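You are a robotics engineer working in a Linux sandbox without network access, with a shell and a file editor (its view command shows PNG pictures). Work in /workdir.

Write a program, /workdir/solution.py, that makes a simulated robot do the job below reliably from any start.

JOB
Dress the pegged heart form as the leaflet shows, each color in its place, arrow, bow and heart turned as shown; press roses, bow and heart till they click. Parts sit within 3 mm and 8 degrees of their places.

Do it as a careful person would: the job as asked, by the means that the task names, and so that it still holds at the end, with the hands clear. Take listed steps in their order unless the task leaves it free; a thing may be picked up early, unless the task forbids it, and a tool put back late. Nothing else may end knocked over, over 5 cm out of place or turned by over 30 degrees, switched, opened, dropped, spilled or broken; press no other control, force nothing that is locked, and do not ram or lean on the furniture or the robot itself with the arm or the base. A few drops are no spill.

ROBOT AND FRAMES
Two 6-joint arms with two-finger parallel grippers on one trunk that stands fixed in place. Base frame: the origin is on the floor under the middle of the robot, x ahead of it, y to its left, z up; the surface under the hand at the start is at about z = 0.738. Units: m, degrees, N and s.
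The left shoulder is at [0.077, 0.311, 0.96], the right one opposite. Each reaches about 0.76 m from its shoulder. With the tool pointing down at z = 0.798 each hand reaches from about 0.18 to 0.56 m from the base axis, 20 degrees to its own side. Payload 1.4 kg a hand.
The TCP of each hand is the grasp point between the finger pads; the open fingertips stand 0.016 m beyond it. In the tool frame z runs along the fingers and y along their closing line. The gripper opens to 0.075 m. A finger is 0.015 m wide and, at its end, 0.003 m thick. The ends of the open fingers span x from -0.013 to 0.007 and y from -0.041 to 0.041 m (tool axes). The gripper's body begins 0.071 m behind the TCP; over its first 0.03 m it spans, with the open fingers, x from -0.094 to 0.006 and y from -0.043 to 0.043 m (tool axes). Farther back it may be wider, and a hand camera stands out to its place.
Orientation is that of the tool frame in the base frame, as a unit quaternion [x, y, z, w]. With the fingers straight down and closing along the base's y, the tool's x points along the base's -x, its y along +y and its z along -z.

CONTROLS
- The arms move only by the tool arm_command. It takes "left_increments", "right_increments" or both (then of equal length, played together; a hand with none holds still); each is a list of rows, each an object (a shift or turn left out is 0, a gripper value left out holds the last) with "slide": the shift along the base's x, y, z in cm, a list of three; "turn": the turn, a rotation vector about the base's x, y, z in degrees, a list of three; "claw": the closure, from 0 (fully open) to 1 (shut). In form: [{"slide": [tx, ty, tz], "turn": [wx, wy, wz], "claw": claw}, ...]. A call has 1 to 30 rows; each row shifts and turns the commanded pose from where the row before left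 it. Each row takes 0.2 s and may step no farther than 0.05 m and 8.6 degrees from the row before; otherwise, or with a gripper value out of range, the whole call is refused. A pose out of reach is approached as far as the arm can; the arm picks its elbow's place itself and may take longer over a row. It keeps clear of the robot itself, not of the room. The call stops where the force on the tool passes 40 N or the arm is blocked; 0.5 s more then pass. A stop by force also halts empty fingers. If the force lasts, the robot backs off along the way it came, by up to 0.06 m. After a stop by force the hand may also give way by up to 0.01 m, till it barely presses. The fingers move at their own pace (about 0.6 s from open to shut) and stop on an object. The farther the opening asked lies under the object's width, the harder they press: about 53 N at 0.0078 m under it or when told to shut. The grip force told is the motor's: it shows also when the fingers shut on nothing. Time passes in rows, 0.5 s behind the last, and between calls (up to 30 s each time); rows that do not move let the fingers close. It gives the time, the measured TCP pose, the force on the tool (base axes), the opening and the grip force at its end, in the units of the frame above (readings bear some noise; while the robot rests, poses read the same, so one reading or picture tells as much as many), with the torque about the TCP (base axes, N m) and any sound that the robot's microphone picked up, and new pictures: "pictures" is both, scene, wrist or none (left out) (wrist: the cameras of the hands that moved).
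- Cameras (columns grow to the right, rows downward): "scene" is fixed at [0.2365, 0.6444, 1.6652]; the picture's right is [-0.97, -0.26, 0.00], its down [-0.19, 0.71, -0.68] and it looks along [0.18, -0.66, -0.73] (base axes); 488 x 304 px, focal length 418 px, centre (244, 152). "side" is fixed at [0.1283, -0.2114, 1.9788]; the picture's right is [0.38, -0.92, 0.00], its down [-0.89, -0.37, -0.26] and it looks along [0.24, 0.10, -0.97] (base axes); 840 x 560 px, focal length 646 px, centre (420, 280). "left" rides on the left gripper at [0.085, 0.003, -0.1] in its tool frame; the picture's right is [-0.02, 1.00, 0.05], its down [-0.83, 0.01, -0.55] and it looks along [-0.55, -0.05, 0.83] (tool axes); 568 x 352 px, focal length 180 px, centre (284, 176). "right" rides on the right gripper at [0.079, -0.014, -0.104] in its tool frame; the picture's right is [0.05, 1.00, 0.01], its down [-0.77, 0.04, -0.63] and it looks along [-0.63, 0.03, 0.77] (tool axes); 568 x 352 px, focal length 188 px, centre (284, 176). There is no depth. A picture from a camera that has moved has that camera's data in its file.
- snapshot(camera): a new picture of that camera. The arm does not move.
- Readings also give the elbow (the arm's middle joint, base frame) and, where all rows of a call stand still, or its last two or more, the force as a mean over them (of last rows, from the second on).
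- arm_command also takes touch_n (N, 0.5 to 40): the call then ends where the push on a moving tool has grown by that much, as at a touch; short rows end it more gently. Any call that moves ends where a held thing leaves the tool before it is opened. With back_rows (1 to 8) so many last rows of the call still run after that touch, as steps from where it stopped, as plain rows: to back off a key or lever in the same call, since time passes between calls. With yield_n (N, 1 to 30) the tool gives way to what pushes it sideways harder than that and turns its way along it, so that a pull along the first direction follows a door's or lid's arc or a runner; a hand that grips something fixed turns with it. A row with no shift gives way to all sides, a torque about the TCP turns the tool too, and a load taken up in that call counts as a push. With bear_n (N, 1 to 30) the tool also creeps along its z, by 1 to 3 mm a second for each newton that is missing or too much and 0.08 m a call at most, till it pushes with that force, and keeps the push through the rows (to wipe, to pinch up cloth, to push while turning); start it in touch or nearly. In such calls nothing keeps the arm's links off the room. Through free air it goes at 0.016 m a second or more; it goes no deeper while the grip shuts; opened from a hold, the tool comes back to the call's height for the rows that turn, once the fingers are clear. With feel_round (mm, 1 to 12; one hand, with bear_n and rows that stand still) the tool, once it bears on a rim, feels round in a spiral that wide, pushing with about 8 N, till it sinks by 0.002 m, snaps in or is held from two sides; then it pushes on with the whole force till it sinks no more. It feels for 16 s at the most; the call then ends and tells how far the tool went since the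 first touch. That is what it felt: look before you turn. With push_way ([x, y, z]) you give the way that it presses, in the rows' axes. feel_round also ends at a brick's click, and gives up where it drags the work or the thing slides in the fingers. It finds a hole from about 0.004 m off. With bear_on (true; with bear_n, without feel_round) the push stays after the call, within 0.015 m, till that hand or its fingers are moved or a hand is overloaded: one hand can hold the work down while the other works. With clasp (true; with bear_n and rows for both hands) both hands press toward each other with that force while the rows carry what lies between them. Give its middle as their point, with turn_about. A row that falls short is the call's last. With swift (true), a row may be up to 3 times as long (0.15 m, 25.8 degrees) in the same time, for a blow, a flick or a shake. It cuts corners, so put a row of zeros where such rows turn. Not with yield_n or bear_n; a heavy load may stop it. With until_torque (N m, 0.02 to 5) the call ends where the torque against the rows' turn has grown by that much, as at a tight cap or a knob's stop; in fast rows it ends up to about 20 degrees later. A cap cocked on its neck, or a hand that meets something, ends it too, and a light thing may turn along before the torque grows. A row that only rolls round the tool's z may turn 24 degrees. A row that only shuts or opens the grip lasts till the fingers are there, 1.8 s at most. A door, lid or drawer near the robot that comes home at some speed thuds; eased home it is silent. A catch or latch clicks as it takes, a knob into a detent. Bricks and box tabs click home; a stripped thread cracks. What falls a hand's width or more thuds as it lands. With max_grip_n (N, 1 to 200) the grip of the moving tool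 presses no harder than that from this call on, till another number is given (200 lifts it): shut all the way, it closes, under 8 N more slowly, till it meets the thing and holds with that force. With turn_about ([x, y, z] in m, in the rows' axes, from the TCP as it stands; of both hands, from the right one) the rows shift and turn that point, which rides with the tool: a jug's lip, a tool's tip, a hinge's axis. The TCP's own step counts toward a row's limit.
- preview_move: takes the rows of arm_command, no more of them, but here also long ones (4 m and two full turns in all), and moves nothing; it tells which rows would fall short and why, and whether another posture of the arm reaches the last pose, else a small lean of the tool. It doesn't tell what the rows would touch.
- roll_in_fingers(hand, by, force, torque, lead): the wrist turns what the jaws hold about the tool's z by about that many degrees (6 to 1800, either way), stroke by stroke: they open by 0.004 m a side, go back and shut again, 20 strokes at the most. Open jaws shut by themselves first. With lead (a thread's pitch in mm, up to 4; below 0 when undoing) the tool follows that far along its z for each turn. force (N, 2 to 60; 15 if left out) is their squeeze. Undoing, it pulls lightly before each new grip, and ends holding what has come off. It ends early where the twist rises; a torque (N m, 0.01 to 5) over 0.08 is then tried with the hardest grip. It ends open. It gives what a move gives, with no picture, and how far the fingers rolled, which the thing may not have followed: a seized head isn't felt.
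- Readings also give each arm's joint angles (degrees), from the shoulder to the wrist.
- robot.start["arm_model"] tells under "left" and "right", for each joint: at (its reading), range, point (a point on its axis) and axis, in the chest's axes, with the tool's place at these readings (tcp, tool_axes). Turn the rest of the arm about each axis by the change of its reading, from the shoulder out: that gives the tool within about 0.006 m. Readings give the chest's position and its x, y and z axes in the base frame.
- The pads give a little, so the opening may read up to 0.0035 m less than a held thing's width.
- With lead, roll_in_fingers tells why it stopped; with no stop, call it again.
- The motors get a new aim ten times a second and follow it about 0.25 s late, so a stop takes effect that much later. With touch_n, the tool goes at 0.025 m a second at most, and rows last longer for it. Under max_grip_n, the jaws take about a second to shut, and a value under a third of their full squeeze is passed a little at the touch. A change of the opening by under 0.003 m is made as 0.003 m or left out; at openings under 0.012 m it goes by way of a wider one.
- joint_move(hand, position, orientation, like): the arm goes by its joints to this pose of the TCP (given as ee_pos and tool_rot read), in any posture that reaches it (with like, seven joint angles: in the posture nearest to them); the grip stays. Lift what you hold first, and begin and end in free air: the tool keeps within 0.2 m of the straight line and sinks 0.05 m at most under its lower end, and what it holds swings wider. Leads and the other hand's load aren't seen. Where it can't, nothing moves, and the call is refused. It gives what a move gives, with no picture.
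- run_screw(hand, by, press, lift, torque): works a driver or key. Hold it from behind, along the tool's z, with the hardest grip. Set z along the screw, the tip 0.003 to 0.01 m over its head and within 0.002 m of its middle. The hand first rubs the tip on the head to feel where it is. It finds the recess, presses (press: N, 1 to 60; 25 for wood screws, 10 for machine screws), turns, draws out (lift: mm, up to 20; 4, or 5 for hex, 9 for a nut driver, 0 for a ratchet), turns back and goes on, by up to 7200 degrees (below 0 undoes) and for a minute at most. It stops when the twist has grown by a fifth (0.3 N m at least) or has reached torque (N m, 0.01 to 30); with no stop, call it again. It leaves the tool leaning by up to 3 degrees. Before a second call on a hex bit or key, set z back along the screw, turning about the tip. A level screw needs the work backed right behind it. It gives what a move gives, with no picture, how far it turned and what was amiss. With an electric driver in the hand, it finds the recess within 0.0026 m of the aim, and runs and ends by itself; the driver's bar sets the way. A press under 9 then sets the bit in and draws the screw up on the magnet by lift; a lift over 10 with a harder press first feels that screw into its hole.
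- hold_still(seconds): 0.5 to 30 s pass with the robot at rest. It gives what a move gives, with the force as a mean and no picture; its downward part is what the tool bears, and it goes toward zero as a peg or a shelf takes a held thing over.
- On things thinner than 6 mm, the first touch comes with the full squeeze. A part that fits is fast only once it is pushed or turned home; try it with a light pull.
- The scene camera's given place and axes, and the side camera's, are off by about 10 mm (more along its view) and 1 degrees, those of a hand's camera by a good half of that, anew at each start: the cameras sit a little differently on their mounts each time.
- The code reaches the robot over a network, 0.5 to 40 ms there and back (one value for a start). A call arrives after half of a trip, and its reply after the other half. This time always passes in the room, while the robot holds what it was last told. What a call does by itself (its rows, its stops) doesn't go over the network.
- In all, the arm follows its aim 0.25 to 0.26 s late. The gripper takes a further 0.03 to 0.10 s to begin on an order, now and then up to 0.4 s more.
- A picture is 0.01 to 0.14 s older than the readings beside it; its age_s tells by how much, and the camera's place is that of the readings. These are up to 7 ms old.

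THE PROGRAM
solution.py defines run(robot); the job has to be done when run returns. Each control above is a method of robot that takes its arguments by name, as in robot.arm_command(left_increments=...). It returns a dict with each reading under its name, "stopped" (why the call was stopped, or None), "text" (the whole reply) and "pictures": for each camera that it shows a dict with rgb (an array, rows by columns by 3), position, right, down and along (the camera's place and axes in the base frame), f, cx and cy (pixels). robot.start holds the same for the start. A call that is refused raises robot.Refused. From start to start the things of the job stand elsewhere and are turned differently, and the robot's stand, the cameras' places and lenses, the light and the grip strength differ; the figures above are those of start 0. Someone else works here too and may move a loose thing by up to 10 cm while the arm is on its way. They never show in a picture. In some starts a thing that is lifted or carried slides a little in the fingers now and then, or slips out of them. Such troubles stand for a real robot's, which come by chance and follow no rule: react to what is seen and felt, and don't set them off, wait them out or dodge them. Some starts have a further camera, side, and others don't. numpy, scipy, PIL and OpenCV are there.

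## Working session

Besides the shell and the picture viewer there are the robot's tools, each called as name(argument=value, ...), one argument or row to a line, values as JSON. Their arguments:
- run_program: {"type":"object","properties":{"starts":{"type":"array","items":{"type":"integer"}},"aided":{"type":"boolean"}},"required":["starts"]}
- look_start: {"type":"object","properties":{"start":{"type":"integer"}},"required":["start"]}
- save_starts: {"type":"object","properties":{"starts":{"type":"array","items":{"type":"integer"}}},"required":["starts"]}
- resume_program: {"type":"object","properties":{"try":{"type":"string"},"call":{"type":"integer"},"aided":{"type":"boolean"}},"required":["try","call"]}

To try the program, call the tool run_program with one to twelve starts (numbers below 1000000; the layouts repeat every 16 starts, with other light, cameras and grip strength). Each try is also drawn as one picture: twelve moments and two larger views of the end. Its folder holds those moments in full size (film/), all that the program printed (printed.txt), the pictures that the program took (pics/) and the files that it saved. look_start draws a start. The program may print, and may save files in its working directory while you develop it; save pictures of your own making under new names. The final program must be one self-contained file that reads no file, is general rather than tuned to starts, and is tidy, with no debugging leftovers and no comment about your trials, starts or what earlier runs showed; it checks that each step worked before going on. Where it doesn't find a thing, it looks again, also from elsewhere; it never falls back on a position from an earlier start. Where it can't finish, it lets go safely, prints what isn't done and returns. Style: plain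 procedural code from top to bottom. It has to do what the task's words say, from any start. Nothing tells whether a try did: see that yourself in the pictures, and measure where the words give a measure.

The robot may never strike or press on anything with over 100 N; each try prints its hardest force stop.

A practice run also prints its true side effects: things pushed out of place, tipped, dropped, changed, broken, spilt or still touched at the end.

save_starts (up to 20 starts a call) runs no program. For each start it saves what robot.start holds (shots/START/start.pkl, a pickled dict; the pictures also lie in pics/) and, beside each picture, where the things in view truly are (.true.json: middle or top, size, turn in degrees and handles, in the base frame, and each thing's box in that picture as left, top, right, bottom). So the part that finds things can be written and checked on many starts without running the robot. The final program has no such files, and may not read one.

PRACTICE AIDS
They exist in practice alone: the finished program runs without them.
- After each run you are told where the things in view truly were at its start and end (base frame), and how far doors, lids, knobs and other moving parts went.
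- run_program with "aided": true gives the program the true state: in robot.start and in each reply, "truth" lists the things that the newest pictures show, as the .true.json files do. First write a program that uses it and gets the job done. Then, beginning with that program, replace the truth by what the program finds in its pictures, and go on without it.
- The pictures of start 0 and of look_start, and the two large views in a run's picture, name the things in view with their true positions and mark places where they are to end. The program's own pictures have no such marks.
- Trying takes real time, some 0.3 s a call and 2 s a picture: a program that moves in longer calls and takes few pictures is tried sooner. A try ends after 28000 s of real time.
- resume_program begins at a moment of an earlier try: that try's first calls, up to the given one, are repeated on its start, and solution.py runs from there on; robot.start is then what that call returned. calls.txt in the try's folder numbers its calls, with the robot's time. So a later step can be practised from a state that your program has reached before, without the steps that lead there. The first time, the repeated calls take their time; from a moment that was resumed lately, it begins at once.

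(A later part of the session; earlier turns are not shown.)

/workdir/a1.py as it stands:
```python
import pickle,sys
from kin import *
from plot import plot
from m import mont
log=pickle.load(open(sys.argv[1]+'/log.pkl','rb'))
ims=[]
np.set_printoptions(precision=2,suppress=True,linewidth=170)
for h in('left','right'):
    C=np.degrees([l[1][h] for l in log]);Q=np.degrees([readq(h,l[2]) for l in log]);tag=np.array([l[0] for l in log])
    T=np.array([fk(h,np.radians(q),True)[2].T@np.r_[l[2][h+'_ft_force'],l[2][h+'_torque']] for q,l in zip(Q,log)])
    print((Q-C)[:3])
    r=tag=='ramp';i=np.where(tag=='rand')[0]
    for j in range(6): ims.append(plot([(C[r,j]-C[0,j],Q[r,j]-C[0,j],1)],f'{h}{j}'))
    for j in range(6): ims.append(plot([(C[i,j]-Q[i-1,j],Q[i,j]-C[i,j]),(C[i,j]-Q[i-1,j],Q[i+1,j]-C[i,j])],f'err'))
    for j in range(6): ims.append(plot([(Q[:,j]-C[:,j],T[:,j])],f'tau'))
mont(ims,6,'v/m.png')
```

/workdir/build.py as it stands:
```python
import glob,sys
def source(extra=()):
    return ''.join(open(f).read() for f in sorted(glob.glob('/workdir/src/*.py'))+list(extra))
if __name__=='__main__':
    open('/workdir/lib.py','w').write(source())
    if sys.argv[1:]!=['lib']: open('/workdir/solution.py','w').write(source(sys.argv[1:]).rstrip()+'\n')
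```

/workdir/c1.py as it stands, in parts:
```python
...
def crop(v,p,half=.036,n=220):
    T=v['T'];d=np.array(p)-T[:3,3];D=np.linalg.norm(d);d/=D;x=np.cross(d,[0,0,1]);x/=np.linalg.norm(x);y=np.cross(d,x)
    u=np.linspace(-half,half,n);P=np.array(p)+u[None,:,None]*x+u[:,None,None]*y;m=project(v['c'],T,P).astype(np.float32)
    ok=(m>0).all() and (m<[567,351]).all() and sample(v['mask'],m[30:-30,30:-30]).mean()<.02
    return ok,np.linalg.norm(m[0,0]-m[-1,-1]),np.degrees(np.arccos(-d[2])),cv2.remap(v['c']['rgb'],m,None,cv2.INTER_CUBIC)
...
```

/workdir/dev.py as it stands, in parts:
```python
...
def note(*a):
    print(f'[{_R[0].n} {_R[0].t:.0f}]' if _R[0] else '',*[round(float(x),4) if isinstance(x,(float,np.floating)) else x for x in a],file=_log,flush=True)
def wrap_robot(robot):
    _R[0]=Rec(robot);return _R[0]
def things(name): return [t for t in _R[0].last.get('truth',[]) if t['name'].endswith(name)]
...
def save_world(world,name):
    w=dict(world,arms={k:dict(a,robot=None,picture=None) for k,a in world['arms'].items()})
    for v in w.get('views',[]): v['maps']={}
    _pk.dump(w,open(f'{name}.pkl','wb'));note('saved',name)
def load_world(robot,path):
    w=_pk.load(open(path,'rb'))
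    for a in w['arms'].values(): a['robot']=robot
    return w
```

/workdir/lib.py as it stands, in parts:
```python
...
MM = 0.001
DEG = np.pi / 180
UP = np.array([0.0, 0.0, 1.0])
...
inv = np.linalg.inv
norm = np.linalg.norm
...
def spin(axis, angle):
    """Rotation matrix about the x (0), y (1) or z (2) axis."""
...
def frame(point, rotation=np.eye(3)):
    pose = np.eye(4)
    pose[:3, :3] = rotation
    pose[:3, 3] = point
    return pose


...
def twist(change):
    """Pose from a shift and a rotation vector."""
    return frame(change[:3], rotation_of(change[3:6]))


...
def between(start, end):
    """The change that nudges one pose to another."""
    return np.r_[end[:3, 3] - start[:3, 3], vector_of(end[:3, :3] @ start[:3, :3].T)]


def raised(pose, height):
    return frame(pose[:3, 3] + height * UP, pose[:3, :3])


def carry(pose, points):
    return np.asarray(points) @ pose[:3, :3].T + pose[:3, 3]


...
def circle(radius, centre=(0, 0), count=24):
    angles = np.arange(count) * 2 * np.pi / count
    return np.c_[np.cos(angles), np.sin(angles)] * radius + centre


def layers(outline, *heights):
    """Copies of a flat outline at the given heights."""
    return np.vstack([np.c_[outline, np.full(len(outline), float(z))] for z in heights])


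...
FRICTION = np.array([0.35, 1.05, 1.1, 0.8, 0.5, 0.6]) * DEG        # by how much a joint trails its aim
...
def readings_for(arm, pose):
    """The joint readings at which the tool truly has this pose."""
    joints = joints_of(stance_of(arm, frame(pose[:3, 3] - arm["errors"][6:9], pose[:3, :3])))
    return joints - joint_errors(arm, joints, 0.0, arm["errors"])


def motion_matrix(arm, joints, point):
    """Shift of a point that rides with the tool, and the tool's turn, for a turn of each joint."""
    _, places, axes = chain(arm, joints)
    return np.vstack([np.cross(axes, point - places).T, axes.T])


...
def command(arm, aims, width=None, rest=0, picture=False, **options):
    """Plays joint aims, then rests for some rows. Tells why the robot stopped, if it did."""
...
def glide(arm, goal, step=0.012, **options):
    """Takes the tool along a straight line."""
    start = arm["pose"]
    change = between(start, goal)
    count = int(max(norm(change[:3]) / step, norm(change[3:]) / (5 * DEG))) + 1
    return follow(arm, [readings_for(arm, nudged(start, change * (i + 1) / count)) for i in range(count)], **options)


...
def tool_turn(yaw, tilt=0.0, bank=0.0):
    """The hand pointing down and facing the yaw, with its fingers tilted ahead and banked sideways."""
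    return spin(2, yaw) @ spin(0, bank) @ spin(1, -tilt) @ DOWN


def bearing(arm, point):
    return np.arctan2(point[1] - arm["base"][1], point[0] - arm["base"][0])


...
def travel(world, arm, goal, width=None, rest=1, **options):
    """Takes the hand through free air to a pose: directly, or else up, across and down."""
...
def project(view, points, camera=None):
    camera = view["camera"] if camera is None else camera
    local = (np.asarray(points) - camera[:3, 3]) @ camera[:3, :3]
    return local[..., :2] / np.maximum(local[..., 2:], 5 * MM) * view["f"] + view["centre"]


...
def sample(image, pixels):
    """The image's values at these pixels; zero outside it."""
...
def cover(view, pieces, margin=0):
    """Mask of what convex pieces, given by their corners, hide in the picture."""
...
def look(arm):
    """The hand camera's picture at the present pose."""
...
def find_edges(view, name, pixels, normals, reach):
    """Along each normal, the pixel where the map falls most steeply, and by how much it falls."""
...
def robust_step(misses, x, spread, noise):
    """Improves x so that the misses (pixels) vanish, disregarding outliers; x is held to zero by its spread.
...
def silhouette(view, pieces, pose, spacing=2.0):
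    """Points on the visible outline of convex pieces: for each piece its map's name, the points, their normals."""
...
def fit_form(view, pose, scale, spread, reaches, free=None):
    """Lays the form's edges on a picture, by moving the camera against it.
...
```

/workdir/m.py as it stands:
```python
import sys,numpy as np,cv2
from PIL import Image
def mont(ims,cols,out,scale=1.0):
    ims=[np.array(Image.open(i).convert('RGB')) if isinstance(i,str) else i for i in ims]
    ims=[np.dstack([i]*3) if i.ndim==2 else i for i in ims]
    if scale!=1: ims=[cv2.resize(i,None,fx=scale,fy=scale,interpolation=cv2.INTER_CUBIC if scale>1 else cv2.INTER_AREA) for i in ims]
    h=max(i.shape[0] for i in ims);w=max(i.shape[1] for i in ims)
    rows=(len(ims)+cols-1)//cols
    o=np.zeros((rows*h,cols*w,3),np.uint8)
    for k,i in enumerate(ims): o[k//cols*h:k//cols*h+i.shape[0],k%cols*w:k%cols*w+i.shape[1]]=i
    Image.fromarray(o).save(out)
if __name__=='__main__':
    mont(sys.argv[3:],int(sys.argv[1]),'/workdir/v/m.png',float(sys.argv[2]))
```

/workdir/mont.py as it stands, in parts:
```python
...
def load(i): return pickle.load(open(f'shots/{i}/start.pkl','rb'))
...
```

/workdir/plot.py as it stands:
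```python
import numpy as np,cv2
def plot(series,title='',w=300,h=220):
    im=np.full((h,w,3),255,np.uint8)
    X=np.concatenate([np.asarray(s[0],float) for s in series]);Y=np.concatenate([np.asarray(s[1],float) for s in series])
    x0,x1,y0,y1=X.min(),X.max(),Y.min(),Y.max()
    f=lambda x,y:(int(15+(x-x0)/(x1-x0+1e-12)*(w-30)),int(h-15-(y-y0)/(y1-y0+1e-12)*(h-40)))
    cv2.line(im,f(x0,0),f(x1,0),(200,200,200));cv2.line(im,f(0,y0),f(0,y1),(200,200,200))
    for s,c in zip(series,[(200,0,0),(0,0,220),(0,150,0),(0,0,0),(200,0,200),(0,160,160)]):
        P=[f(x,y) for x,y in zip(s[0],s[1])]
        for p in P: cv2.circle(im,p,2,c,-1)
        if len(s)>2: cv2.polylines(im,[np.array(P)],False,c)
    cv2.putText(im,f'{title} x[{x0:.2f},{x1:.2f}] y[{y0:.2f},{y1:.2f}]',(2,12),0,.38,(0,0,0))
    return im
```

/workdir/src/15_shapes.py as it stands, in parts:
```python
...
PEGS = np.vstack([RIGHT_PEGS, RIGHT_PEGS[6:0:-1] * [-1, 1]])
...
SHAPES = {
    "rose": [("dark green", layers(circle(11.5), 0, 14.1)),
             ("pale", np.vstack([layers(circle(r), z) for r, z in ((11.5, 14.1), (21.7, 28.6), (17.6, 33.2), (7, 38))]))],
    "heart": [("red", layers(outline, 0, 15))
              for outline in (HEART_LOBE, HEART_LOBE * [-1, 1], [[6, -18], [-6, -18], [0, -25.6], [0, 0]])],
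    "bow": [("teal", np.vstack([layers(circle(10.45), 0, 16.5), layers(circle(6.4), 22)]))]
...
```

```bash
cd /workdir && tail -3 runs/007_start0/calls.txt | cut -c1-300; cat > src/50_parts.py <<'E'

# ---------------------------------------------------------------- finding the parts

FLAT = np.array([8 * MM, 8 * MM, 0.3 * MM, 0.1 * DEG, 0.1 * DEG, 10 * DEG])


def pieces_of(world, kind):
    return [(name, corners * world["scale"] * MM) for name, corners in SHAPES[kind]]


def in_hand(view):
    """The view as seen from the tool frame."""
    return dict(view, camera=inv(view["tool"]) @ view["camera"])


def fit_part(world, kind, pose, views, spread, reaches):
    """Lays a part's outline on pictures. Gives its pose, and how many outline points fit of how many."""
    pieces, change = pieces_of(world, kind), np.zeros(6)
    for reach in reaches:
        placed, matches, tried = pose @ twist(change), [], 0
        for view in views:
            for name, points, normals in silhouette(view, pieces, placed):
                pixels = project(view, carry(placed, points))
                seen = sample(view["free"], pixels[:, None] + normals[:, None] * [[-1], [1]]).min(1) > 0.9
                found, fall = find_edges(view, name, pixels[seen], normals[seen], reach)
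                trust = 0.15 if (kind, name) == ("rose", "pale") else 1.0
                rows = np.c_[points[seen], found, normals[seen] * trust][fall > 0.05]
                matches.append((view, *np.hsplit(rows, [3, 5])))
                tried += seen.sum()
        if tried < 8:
            return pose, 0, 8

        def misses(x):
            moved = pose @ twist(x)
            return np.concatenate([((project(view, carry(moved, points)) - found) * normals).sum(1)
                                   for view, points, found, normals in matches])
        change = robust_step(misses, change, spread, max(0.4, reach / 5))[0]
    return pose @ twist(change), (np.abs(misses(change)) < 0.8).sum(), tried

E
cat >> dev.py <<'E'
def truth_parts(world,T=None):
    T=T or _R[0].last['truth'];f=[t for t in T if 'form' in t['name']]
    if f and 'G' not in world: f=f[0];world['G']=world['form']@inv(frame([*f['centre'][:2],f['foot_top_z'][0]+.02*world['scale']],spin(2,f['yaw']*DEG)))
    o=[];s=world['scale']*MM
    for t in T:
        k=t['name'].split()[-1]
        if k in SHAPES:
            off,dy={'rose':((0,0),0),'heart':((-2,1),-24.3),'bow':((-4,12.5),0),'arrow':((1,0),0)}[k]
            o.append(dict(kind=k,pose=world['G']@frame(t['centre'],spin(2,t['yaw']*DEG)@spin(0,t['tilt']*DEG))@frame([off[0]*s,off[1]*s,-t['size'][2]/2],spin(2,dy*DEG))))
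    return o
_shots=[0]
def shot(world,view,items,tag='',half=None):
    P=[project(view,carry(T,p)) for k,T in items for _,p,_ in silhouette(view,pieces_of(world,k) if k!='peg' else [('x',layers(circle(2.5),0,9)*MM)],T)]
    uv=np.vstack(P) if P else view['centre'][None];c=(uv.min(0)+uv.max(0))/2;h=half or np.abs(uv-c).max()*1.2+6
    im=cv2.warpAffine(view['rgb'],np.array([[h/150,0,c[0]-h],[0,h/150,c[1]-h]]),(300,300),flags=cv2.INTER_CUBIC|cv2.WARP_INVERSE_MAP)
    for u in (uv-c+h)*150/h: cv2.circle(im,(int(u[0]+.5),int(u[1]+.5)),0,(255,255,0))
    im=im[::-1,::-1,::-1].copy();cv2.putText(im,f'{_R[0].n if _R[0] else ""} {tag}',(3,14),0,.45,(255,255,0));cv2.imwrite(f's{_shots[0]:03d}.png',im);_shots[0]+=1
def show(c): return np.asarray(c)*np.repeat([1e3,1/DEG],3)
E
cat > e3.py <<'E'
import json,glob
def start_truth(i):
    o=[]
    for f in glob.glob(f'/workdir/shots/{i}/pics/*.true.json'):
        for t in json.load(open(f))['things']:
            t.pop('box',None)
            if t not in o:o.append(t)
    return o
def creep(arm,target,which,tol=.08*DEG,n=5):
    for i in range(n):
        e=target-arm['joints'];m=which&(abs(e)>tol)
        note('  creep',e/DEG,(arm['aim']-arm['joints'])/DEG)
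        if not m.any():break
        lead=(arm['aim']-arm['joints'])*np.sign(e)
        command(arm,[np.where(m,target+np.sign(e)*np.maximum(lead,.7*FRICTION),arm['aim'])],rest=1)
def aimat(arm,local,goal):
    p=carry(arm['pose'],local);J=motion_matrix(arm,arm['joints'],p);d=np.zeros(6);d[3:5]=np.linalg.solve(J[:2,3:5],(goal-p)[:2])
    creep(arm,arm['joints']+d,d!=0);note('aim err',(goal-carry(arm['pose'],local))*1e3)
def pick(world,R,part,tilt,zg=27,**k):
    s=world['scale']*MM;p=part['pose'][:3,3];T=frame(p+UP*zg*s,tool_turn(bearing(R,p),tilt*DEG))
    travel(world,R,raised(T,.05),.062,rest=2,picture=True);v=look(R)
    P,a,b=fit_part(world,'rose',part['pose'],[v],FLAT,(6,4,2,1.5));note('fit',show(between(part['pose'],P)),a,b);shot(world,v,[('rose',P)],'hover');part['pose']=P
    T[:3,3]=P[:3,3]+UP*zg*s
    glide(R,raised(T,.025),rest=1);note('mid',show(between(raised(T,.025),R['pose'])))
    glide(R,T,step=.006,rest=1);note('down',show(between(T,R['pose'])))
    aimat(R,[0,0,0],T[:3,3])
    v=look(R);P,a,b=fit_part(world,'rose',part['pose'],[v],FLAT,(4,2,1.5));note('fit',show(between(part['pose'],P)),a,b);shot(world,v,[('rose',P)],'down');part['pose']=P
    command(R,[],0,rest=3,picture=True,**k);note('width',R['width'],_R[0].last['right_finger_force'])
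    R['load']=part;R['grip']=inv(R['pose'])@P
    regrip(world,R,'shut');glide(R,raised(R['pose'],.05),rest=1,picture=True);regrip(world,R,'up')
def regrip(world,R,tag):
    v=look(R);G,a,b=fit_part(world,'rose',R['grip'],[in_hand(v)],np.r_[3*MM,3*MM,.5*MM,4*DEG,4*DEG,1e-4],(4,2,1.5));note('grip',tag,show(between(R['pose']@R['grip'],R['pose']@G)),a,b,'w',R['width'],[t['tilt'] for t in things('rose') if t['tilt']]);R['grip']=G;shot(world,v,[('rose',R['pose']@G)],tag);return v
def over(world,R,i,tilt,off=(0,0)):
    s=world['scale']*MM;p=carry(world['form'],np.r_[PEGS[i],0]*s);R['grip']=R['grip']
    T=frame([0,0,0],tool_turn(bearing(R,p),tilt*DEG));T[:3,3]=p-carry(T,R['grip'][:3,3])
    travel(world,R,raised(T,.04),rest=1);glide(R,raised(T,.016),step=.006,rest=2,picture=True)
    v=regrip(world,R,'over');free=v['free']*~cover(v,[carry(R['pose']@R['grip'],c) for _,c in pieces_of(world,'rose')],3)
    F,I,a,b=fit_form(v,world['form'],world['scale'],np.repeat([2*MM,.4*DEG],3),(4,2,1.5),free);q=carry(F,np.r_[PEGS[i],0]*s);note('form',(q-p)*1e3,a,b)
    aimat(R,R['grip'][:3,3],q+np.r_[off,0]*MM);return q
def state(world,R,q,tag):
    note(tag,(carry(R['pose'],R['grip'][:3,3])-q)*1e3,'F',R['force']);regrip(world,R,tag);note('   seen',(carry(R['pose'],R['grip'][:3,3])-q)*1e3,[(t['centre'],t['yaw']) for t in things('form')])
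def run(robot):
    robot=wrap_robot(robot);world=load_world(robot,'/workdir/runs/007_start0/w0.pkl');R=world['arms']['right'];world['views']=[]
    world['parts']=truth_parts(world,start_truth(0))
    near=lambda x,y:min(world['parts'],key=lambda p:norm(p['pose'][:2,3]-[x,y]))
    pick(world,R,near(.307,-.019),20)
    q=over(world,R,11,20);world['q']=q;state(world,R,q,'ready');save_world(world,'w1')
    command(R,[],rest=10,bear_n=20,push_way=[0,0,-1],feel_round=3,picture=True);state(world,R,q,'pressed')
    command(R,[],.06,rest=2,picture=True);state(world,R,q,'open')
    note([t for t in things('rose') if t['centre'][1]<-.05])
E
python3 build.py dev.py e3.py
```

```text
32 94.0 s arm_command
33 96.0 s arm_command
34 101.7 s arm_command
```

resume_program(
  try="007_start0",
  call=34,
  aided=true,
)

```text
start 0: the program ran to its end; ended at 147 s after 21 calls; force stops 0; side effects: the hand isn't clear of rose form; picture: runs/008_start0/film.png
truly, at the start (base frame, m): pegged heart form middle [0.439, -0.225, 0.761], turned -104.0 degrees; cupid arrow middle [0.414, -0.603, 0.757], turned -45.0 degrees; pop-on rose middle [0.673, 0.02, 0.757], turned -16.0 degrees; pop-on rose middle [0.517, 0.12, 0.765], turned 49.0 degrees; pop-on rose middle [0.466, 0.075, 0.765], turned -39.0 degrees; pop-on rose middle [0.307, -0.019, 0.765], turned 101.0 degrees; pop-on rose middle [0.58, 0.139, 0.765], turned 92.0 degrees; pop-on rose middle [0.509, 0.004, 0.765], turned 112.0 degrees; pop-on rose middle [0.447, 0.154, 0.765], turned -172.0 degrees; pop-on rose middle [0.367, 0.056, 0.765], turned -142.0 degrees; pop-on rose middle [0.469, 0.23, 0.757], turned -117.0 degrees; pop-on rose middle [0.568, -0.017, 0.765], turned -125.0 degrees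; pop-on rose middle [0.376, 0.142, 0.765], turned -144.0 degrees; ribbon bow middle [0.468, -0.448, 0.755], turned -119.0 degrees; pop-on heart middle [0.368, -0.436, 0.754], turned 29.0 degrees; wreath project board middle [0.436, -0.214, 0.743], turned -99.0 degrees
truly, at the end (base frame, m): pegged heart form middle [0.439, -0.225, 0.761], turned -104.0 degrees; cupid arrow middle [0.414, -0.603, 0.757], turned -45.0 degrees; pop-on rose middle [0.673, 0.02, 0.757], turned -16.0 degrees; pop-on rose middle [0.517, 0.12, 0.765], turned 49.0 degrees; pop-on rose middle [0.466, 0.075, 0.765], turned -39.0 degrees; pop-on rose middle [0.449, -0.125, 0.784], turned 101.0 degrees; pop-on rose middle [0.58, 0.139, 0.765], turned 92.0 degrees; pop-on rose middle [0.509, 0.004, 0.765], turned 112.0 degrees; pop-on rose middle [0.447, 0.154, 0.765], turned -172.0 degrees; pop-on rose middle [0.367, 0.056, 0.765], turned -142.0 degrees; pop-on rose middle [0.469, 0.23, 0.757], turned -117.0 degrees; pop-on rose middle [0.568, -0.017, 0.765], turned -125.0 degrees; pop-on rose middle [0.376, 0.142, 0.765], turned -144.0 degrees; ribbon bow middle [0.468, -0.448, 0.755], turned -119.0 degrees; pop-on heart middle [0.368, -0.436, 0.754], turned 29.0 degrees; wreath project board middle [0.436, -0.214, 0.743], turned -99.0 degrees
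```

```bash
cd /workdir && cat > last.sh <<'E'
d=$(ls -d runs/* | tail -1); echo $d; cut -c1-${2:-330} $d/log.txt | grep -v "${1:-zzzz}"; ls $d/s[0-9]*.png >/dev/null 2>&1 && python3 m.py 6 0.9 $(ls $d/s[0-9]*.png | head -${3:-24})
E
sh last.sh
```

```text
runs/008_start0
[1 106] fit [ 0.13  1.19  0.01  0.    0.   -0.52] 35 99
[2 108] mid [-2.05 -3.28 -2.24 -0.61  0.49 -0.08]
[3 109] down [-1.55 -2.58 -1.63 -0.57  0.46 -0.06]
[3 109]   creep [ 0.    0.    0.   -0.71  0.22  0.  ] [ 0.08  0.76  1.05 -1.32  0.23  0.33]
[4 110]   creep [ 0.06  0.01 -0.66  0.83  0.13  0.  ] [ 0.13  0.78  0.39 -0.49  0.48  0.33]
[5 111]   creep [ 0.04  0.   -0.66  0.21  0.21 -0.06] [0.11 0.76 0.38 0.77 0.69 0.27]
[6 112]   creep [ 0.04  0.   -0.64  0.14  0.04 -0.01] [0.12 0.76 0.4  0.9  0.74 0.32]
[7 113]   creep [ 0.06  0.   -0.64  0.13  0.04 -0.09] [0.13 0.76 0.4  1.04 0.73 0.24]
[8 114] aim err [4.39 3.38 3.81]
[9 114] fit [-0.07  1.24  0.13 -0.   -0.    0.88] 64 118
[10 116] width 0.0413 52.8
[10 116] grip shut [-0.93  0.16  0.42 -0.56  1.18 -0.  ] 55 92 w 0.0413 []
[11 118] grip up [-0.62 -0.7   0.35 -2.65  2.77  0.03] 56 96 w 0.0413 []
[13 122] grip over [-0.    0.48  0.03  2.26  0.11 -0.15] 63 95 w 0.0413 [1]
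[13 122] form [-0.91  0.68  0.3 ] 80 81
[13 122]   creep [0.   0.   0.   0.08 0.77 0.  ] [ 0.4   1.26  0.85 -0.76  0.23  0.32]
[14 124]   creep [-0.   -0.19 -0.08 -0.3   0.27 -0.01] [0.39 1.07 0.77 0.26 0.62 0.31]
[15 124]   creep [ 0.   -0.24 -0.1  -0.31 -0.04  0.  ] [ 0.4   1.02  0.75 -0.87  0.58  0.32]
[16 125]   creep [ 0.   -0.24 -0.1  -0.31 -0.04  0.  ] [ 0.4   1.02  0.75 -1.17  0.58  0.32]
[17 126]   creep [-0.03 -0.23 -0.12  0.28 -0.15 -0.01] [ 0.37  1.03  0.73 -0.9   0.47  0.31]
[18 127] aim err [  1.34   0.53 -14.06]
[18 127] ready [-1.34 -0.53 14.06] F [0.8 0.4 1.9]
[19 128] grip ready [-0.08 -0.02 -0.01 -0.03 -0.42 -0.01] 63 95 w 0.0413 [1]
[19 128]    seen [-1.48 -0.58 13.99] [([0.439, -0.225, 0.761], -104.0)]
[19 128] saved w1
[20 146]   reply: None ['the right tool went since the first touch: [0.0003, 0.0001, -0.0006]']
[20 146] pressed [-4.23 -2.62  6.94] F [ 1.1 -0.3  9.3]
[20 146] grip pressed [-0.22 -0.5   0.07 -3.65  0.41  0.12] 64 96 w 0.0413 [4]
[20 146]    seen [-4.45 -3.13  7.01] [([0.439, -0.225, 0.761], -104.0)]
[21 147] open [-17.83  -8.96  -5.24] F [-0.9  0.4  1.5]
[21 147] grip open [ 1.02  1.04 -0.06 -3.51  1.68  0.21] 43 118 w 0.0602 [62]
[21 147]    seen [-16.81  -7.92  -5.3 ] [([0.439, -0.225, 0.761], -104.0)]
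[21 147] [{'name': 'pop-on rose', 'centre': [0.449, -0.125, 0.784], 'size': [0.043, 0.043, 0.037], 'yaw': 101.0, 'tilt': 62, 'foot_top_z': [0.749, 0.819]}]
```

View /workdir/v/m.png

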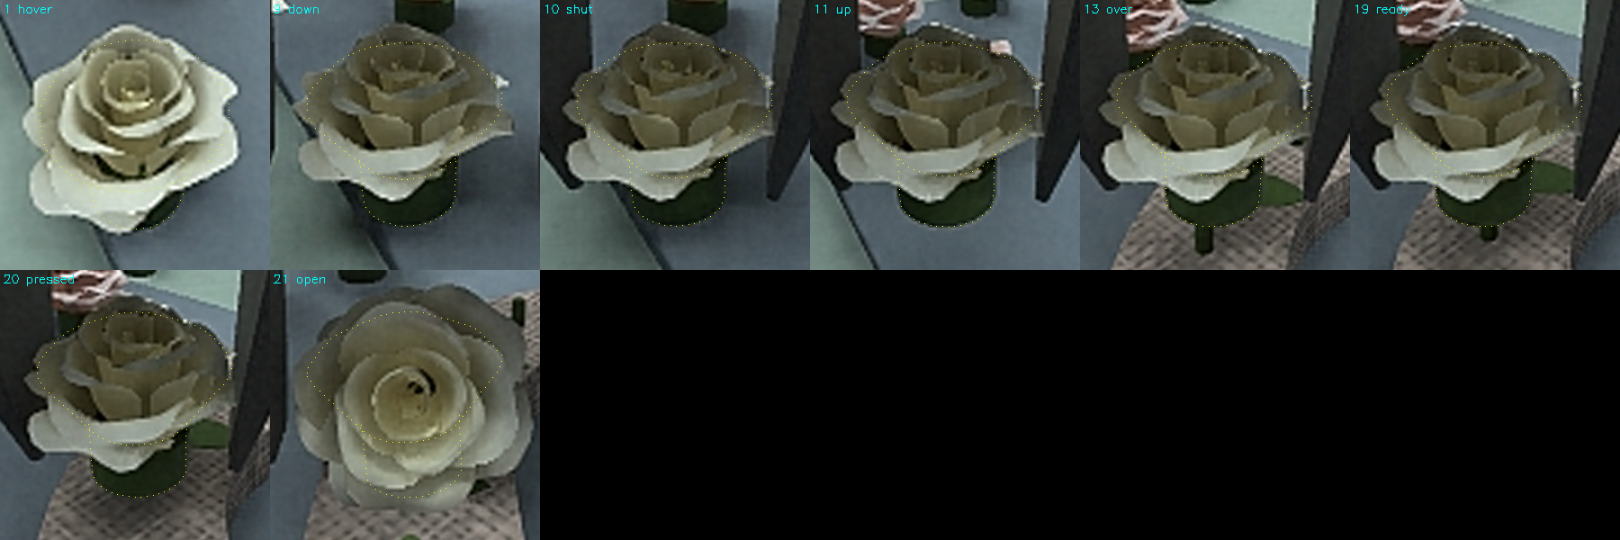

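```bash
cd /workdir && cat > e4.py <<'E'
def run(robot):
    robot=wrap_robot(robot);world=load_world(robot,'/workdir/runs/007_start0/w0.pkl');R=world['arms']['right'];world['views']=[]
    T=frame([.45,-.15,.85],tool_turn(.3,20*DEG));travel(world,R,T);q0=readings_for(R,T);rg=np.random.default_rng(0)
    z=lambda a,b,n,r=1:np.repeat(np.linspace(a,b,n)*(-1.)**np.arange(n),r)
    S={'direct':[1,1,1,1],'d8':z(1.8,.6,8),'d14':z(2.,.8,14),'d14b':z(2.8,1.,14),'d8x2':z(1.6,.6,8,2),'c10':z(1.6,1.4,10),'d24':z(2.4,.8,24)}
    for k,s in S.items():
        E=[]
        for i in range(14):
            t=q0+rg.uniform(-1,1,6)*DEG;g=np.sign(t-R['joints'])
            command(R,[t+a*g*FRICTION for a in s]+[t]);E.append((R['joints']-t)/DEG)
        print(k,np.mean(E,0),np.std(E,0))
E
python3 build.py dev.py e4.py
```

```text
(no output)
```

resume_program(
  try="007_start0",
  call=34,
)

```text
start 0: the program ran to its end; ended at 497 s after 108 calls; force stops 0; side effects: none; picture: runs/009_start0/film.png
truly, at the start (base frame, m): pegged heart form middle [0.439, -0.225, 0.761], turned -104.0 degrees; cupid arrow middle [0.414, -0.603, 0.757], turned -45.0 degrees; pop-on rose middle [0.673, 0.02, 0.757], turned -16.0 degrees; pop-on rose middle [0.517, 0.12, 0.765], turned 49.0 degrees; pop-on rose middle [0.466, 0.075, 0.765], turned -39.0 degrees; pop-on rose middle [0.307, -0.019, 0.765], turned 101.0 degrees; pop-on rose middle [0.58, 0.139, 0.765], turned 92.0 degrees; pop-on rose middle [0.509, 0.004, 0.765], turned 112.0 degrees; pop-on rose middle [0.447, 0.154, 0.765], turned -172.0 degrees; pop-on rose middle [0.367, 0.056, 0.765], turned -142.0 degrees; pop-on rose middle [0.469, 0.23, 0.757], turned -117.0 degrees; pop-on rose middle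 [0.568, -0.017, 0.765], turned -125.0 degrees; pop-on rose middle [0.376, 0.142, 0.765], turned -144.0 degrees; ribbon bow middle [0.468, -0.448, 0.755], turned -119.0 degrees; pop-on heart middle [0.368, -0.436, 0.754], turned 29.0 degrees; wreath project board middle [0.436, -0.214, 0.743], turned -99.0 degrees
truly, at the end (base frame, m): pegged heart form middle [0.439, -0.225, 0.761], turned -104.0 degrees; cupid arrow middle [0.414, -0.603, 0.757], turned -45.0 degrees; pop-on rose middle [0.673, 0.02, 0.757], turned -16.0 degrees; pop-on rose middle [0.517, 0.12, 0.765], turned 49.0 degrees; pop-on rose middle [0.466, 0.075, 0.765], turned -39.0 degrees; pop-on rose middle [0.307, -0.019, 0.765], turned 101.0 degrees; pop-on rose middle [0.58, 0.139, 0.765], turned 92.0 degrees; pop-on rose middle [0.509, 0.004, 0.765], turned 112.0 degrees; pop-on rose middle [0.447, 0.154, 0.765], turned -172.0 degrees; pop-on rose middle [0.367, 0.056, 0.765], turned -142.0 degrees; pop-on rose middle [0.469, 0.23, 0.757], turned -117.0 degrees; pop-on rose middle [0.568, -0.017, 0.765], turned -125.0 degrees; pop-on rose middle [0.376, 0.142, 0.765], turned -144.0 degrees; ribbon bow middle [0.468, -0.448, 0.755], turned -119.0 degrees; pop-on heart middle [0.368, -0.436, 0.754], turned 29.0 degrees; wreath project board middle [0.436, -0.214, 0.743], turned -99.0 degrees
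direct [-0.01  0.16  0.11  0.12 -0.05 -0.01] [0.12 0.28 0.46 0.2  0.16 0.11]
d8 [-0.11  0.01  0.23 -0.01  0.06  0.09] [0.18 0.36 0.18 0.21 0.28 0.27]
d14 [-0.15  0.07  0.36  0.03  0.07  0.11] [0.11 0.27 0.2  0.15 0.19 0.15]
d14b [-0.15  0.05  0.26  0.11 -0.03  0.14] [0.09 0.19 0.28 0.23 0.1  0.12]
d8x2 [-0.08  0.19  0.21  0.15 -0.02  0.12] [0.07 0.15 0.2  0.14 0.11 0.14]
c10 [-0.2  -0.07  0.23  0.12  0.07  0.26] [0.14 0.38 0.33 0.27 0.27 0.2 ]
d24 [-0.2   0.15  0.2   0.18  0.08  0.19] [0.09 0.25 0.28 0.24 0.2  0.13]
```

```bash
cd /workdir && python3 a1.py runs/003_start0 >/dev/null 2>&1 || python3 a1.py runs/004_start0 > /dev/null; python3 - <<'E'
from PIL import Image
i=Image.open('/workdir/v/m.png');o=Image.new('RGB',(1800,880));o.paste(i.crop((0,0,1800,440)),(0,0));o.paste(i.crop((0,660,1800,1100)),(0,440));o.save('/workdir/v/m.png')
E
```

```text
(no output)
```

View /workdir/v/m.png

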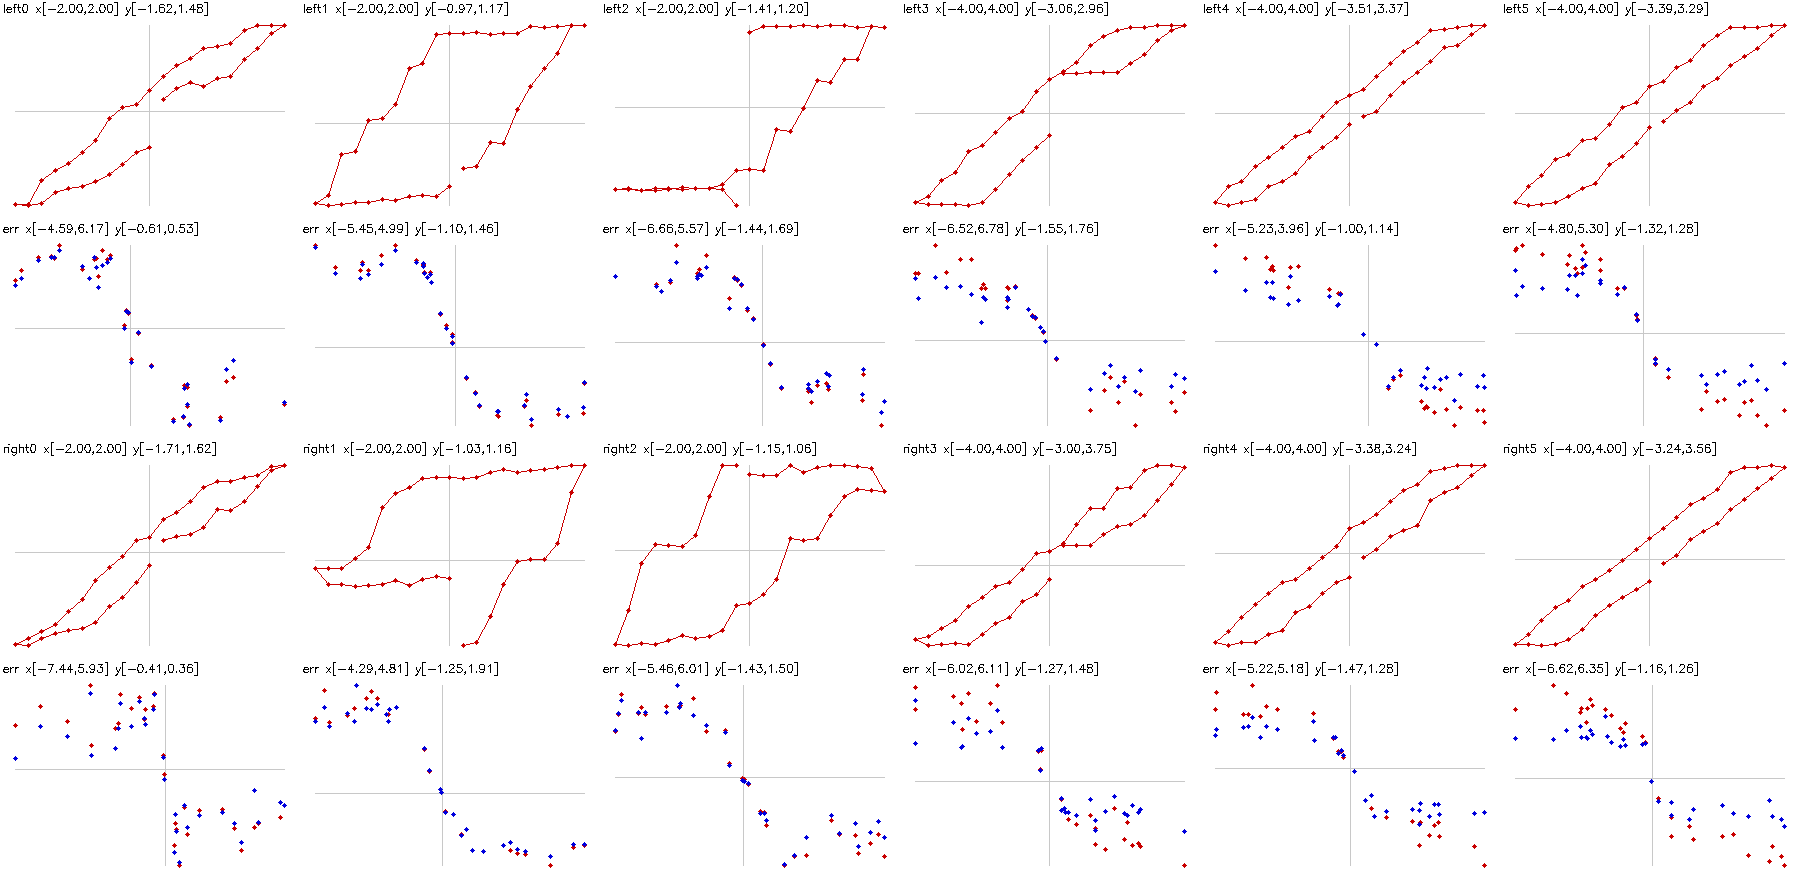

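```bash
cd /workdir && python3 - <<'E'
s=open('e3.py').read()
a=s.index('def creep');b=s.index('def pick');c=s.index('def state')
s=s[:a]+'''def aimat(arm,local,goal,arc=False,tol=.3*MM,n=8):
    F=FRICTION.copy()
    for i in range(n+1):
        p=carry(arm['pose'],local);J=motion_matrix(arm,arm['joints'],p)[:3];w=J[:,1]/J[2,1] if arc else UP
        A=(np.eye(3)-np.outer(w,UP))[:2];e=A@(goal-p)
        if norm(e)<tol or i==n:break
        d=np.zeros(6);d[3:5]=np.linalg.solve(A@J[:,3:5],e);d[abs(d)*norm(A@J,axis=0)<.6*tol]=0;q=arm['joints']
        command(arm,[q+d+np.sign(d)*F]*3+[q+d]);m=arm['joints']-q;F=np.clip(F+.5*(d-m)*np.sign(d),.6*FRICTION,2*FRICTION);note('   creep',d[3:5]/DEG,m/DEG)
    note('aim err',i,e*1e3,(p-goal)[2]*1e3)
'''+s[b:c]+'''
def gap(world,R,i,tag):
    s=world['scale']*MM;v=look(R);G,a,b=fit_part(world,'rose',R['grip'],[in_hand(v)],np.r_[3*MM,3*MM,.1*MM,1*DEG,1*DEG,1e-4],(4,2,1.5))
    free=v['free']*~cover(v,[carry(R['pose']@G,c) for _,c in pieces_of(world,'rose')],3)
    F,I,a,b=fit_form(v,world['form'],world['scale'],np.repeat([3*MM,1*DEG],3),(6,4,2,1.5),free);q=carry(F,np.r_[PEGS[i],0]*s)
    note(tag,'gap',(carry(R['pose'],G[:3,3])-q)*1e3,'flex',(q-carry(world['form'],np.r_[PEGS[i],0]*s))*1e3,'slip',(G-R['grip'])[:3,3]*1e3,a,b,'F',R['force'],[t['tilt'] for t in things('rose') if t['tilt']]);shot(world,v,[('rose',R['pose']@G),('peg',frame(q))],tag)
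    return q
E1=np.eye(6)[1]
def run(robot):
    robot=wrap_robot(robot);world=load_world(robot,'/workdir/runs/008_start0/w1.pkl');R=world['arms']['right']
    command(R,[R['joints']]);az=bearing(R,world['q'])
    for off in [(3,0),(0,3),(2,0),(-2,0),(0,2),(1,0),(-1,0),(0,1),(0,0)]:
        q=gap(world,R,11,'up');q0=R['joints']
        aimat(R,R['grip'][:3,3],q+spin(2,az)@np.r_[off,9.5]*MM,True)
        h=carry(R['pose'],R['grip'][:3,3])[2]-q[2];t=R['joints']+E1*(h/.39+1.3*DEG)
        command(R,list(np.linspace(R['joints']+E1*.7*DEG,t,6)),picture=True);gap(world,R,11,f'{off}')
        if off==(0,0):
            for k in range(10):
                command(R,[R['aim']+E1*.6*DEG],picture=True);gap(world,R,11,f'press{k}')
                if R['clicks']:break
        else:
            t=R['joints'].copy();t[1]=q0[1];command(R,[t-E1*1.2*DEG]*3+[t],picture=True)
    command(R,[R['joints']]);command(R,[],.06,rest=2,picture=True);gap(world,R,11,'open')
    note([t for t in things('rose') if t['centre'][1]<-.05],things('form'))
'''
open('e5.py','w').write(s)
E
python3 build.py dev.py e5.py; tail -4 runs/008_start0/calls.txt
```

```text
52 127.2 s arm_command
53 128.0 s arm_command
54 145.8 s arm_command
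55 147.0 s arm_command
```

resume_program(
  try="008_start0",
  call=53,
  aided=true,
)

```text
start 0: the program ran to its end; ended at 257 s after 97 calls; force stops 0; side effects: the hand isn't clear of rose form; picture: runs/010_start0/film.png
truly, at the start (base frame, m): pegged heart form middle [0.439, -0.225, 0.761], turned -104.0 degrees; cupid arrow middle [0.414, -0.603, 0.757], turned -45.0 degrees; pop-on rose middle [0.673, 0.02, 0.757], turned -16.0 degrees; pop-on rose middle [0.517, 0.12, 0.765], turned 49.0 degrees; pop-on rose middle [0.466, 0.075, 0.765], turned -39.0 degrees; pop-on rose middle [0.307, -0.019, 0.765], turned 101.0 degrees; pop-on rose middle [0.58, 0.139, 0.765], turned 92.0 degrees; pop-on rose middle [0.509, 0.004, 0.765], turned 112.0 degrees; pop-on rose middle [0.447, 0.154, 0.765], turned -172.0 degrees; pop-on rose middle [0.367, 0.056, 0.765], turned -142.0 degrees; pop-on rose middle [0.469, 0.23, 0.757], turned -117.0 degrees; pop-on rose middle [0.568, -0.017, 0.765], turned -125.0 degrees; pop-on rose middle [0.376, 0.142, 0.765], turned -144.0 degrees; ribbon bow middle [0.468, -0.448, 0.755], turned -119.0 degrees; pop-on heart middle [0.368, -0.436, 0.754], turned 29.0 degrees; wreath project board middle [0.436, -0.214, 0.743], turned -99.0 degrees
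truly, at the end (base frame, m): pegged heart form middle [0.439, -0.226, 0.761], turned -104.0 degrees; cupid arrow middle [0.414, -0.603, 0.757], turned -45.0 degrees; pop-on rose middle [0.673, 0.02, 0.757], turned -16.0 degrees; pop-on rose middle [0.517, 0.12, 0.765], turned 49.0 degrees; pop-on rose middle [0.465, 0.075, 0.765], turned -39.0 degrees; pop-on rose middle [0.468, -0.115, 0.784], turned 76.0 degrees; pop-on rose middle [0.58, 0.139, 0.765], turned 92.0 degrees; pop-on rose middle [0.509, 0.004, 0.765], turned 112.0 degrees; pop-on rose middle [0.446, 0.154, 0.765], turned -172.0 degrees; pop-on rose middle [0.367, 0.056, 0.765], turned -142.0 degrees; pop-on rose middle [0.469, 0.23, 0.757], turned -117.0 degrees; pop-on rose middle [0.568, -0.017, 0.765], turned -125.0 degrees; pop-on rose middle [0.375, 0.142, 0.765], turned -144.0 degrees; ribbon bow middle [0.468, -0.448, 0.755], turned -119.0 degrees; pop-on heart middle [0.368, -0.436, 0.754], turned 29.0 degrees; wreath project board middle [0.436, -0.215, 0.743], turned -99.0 degrees
```

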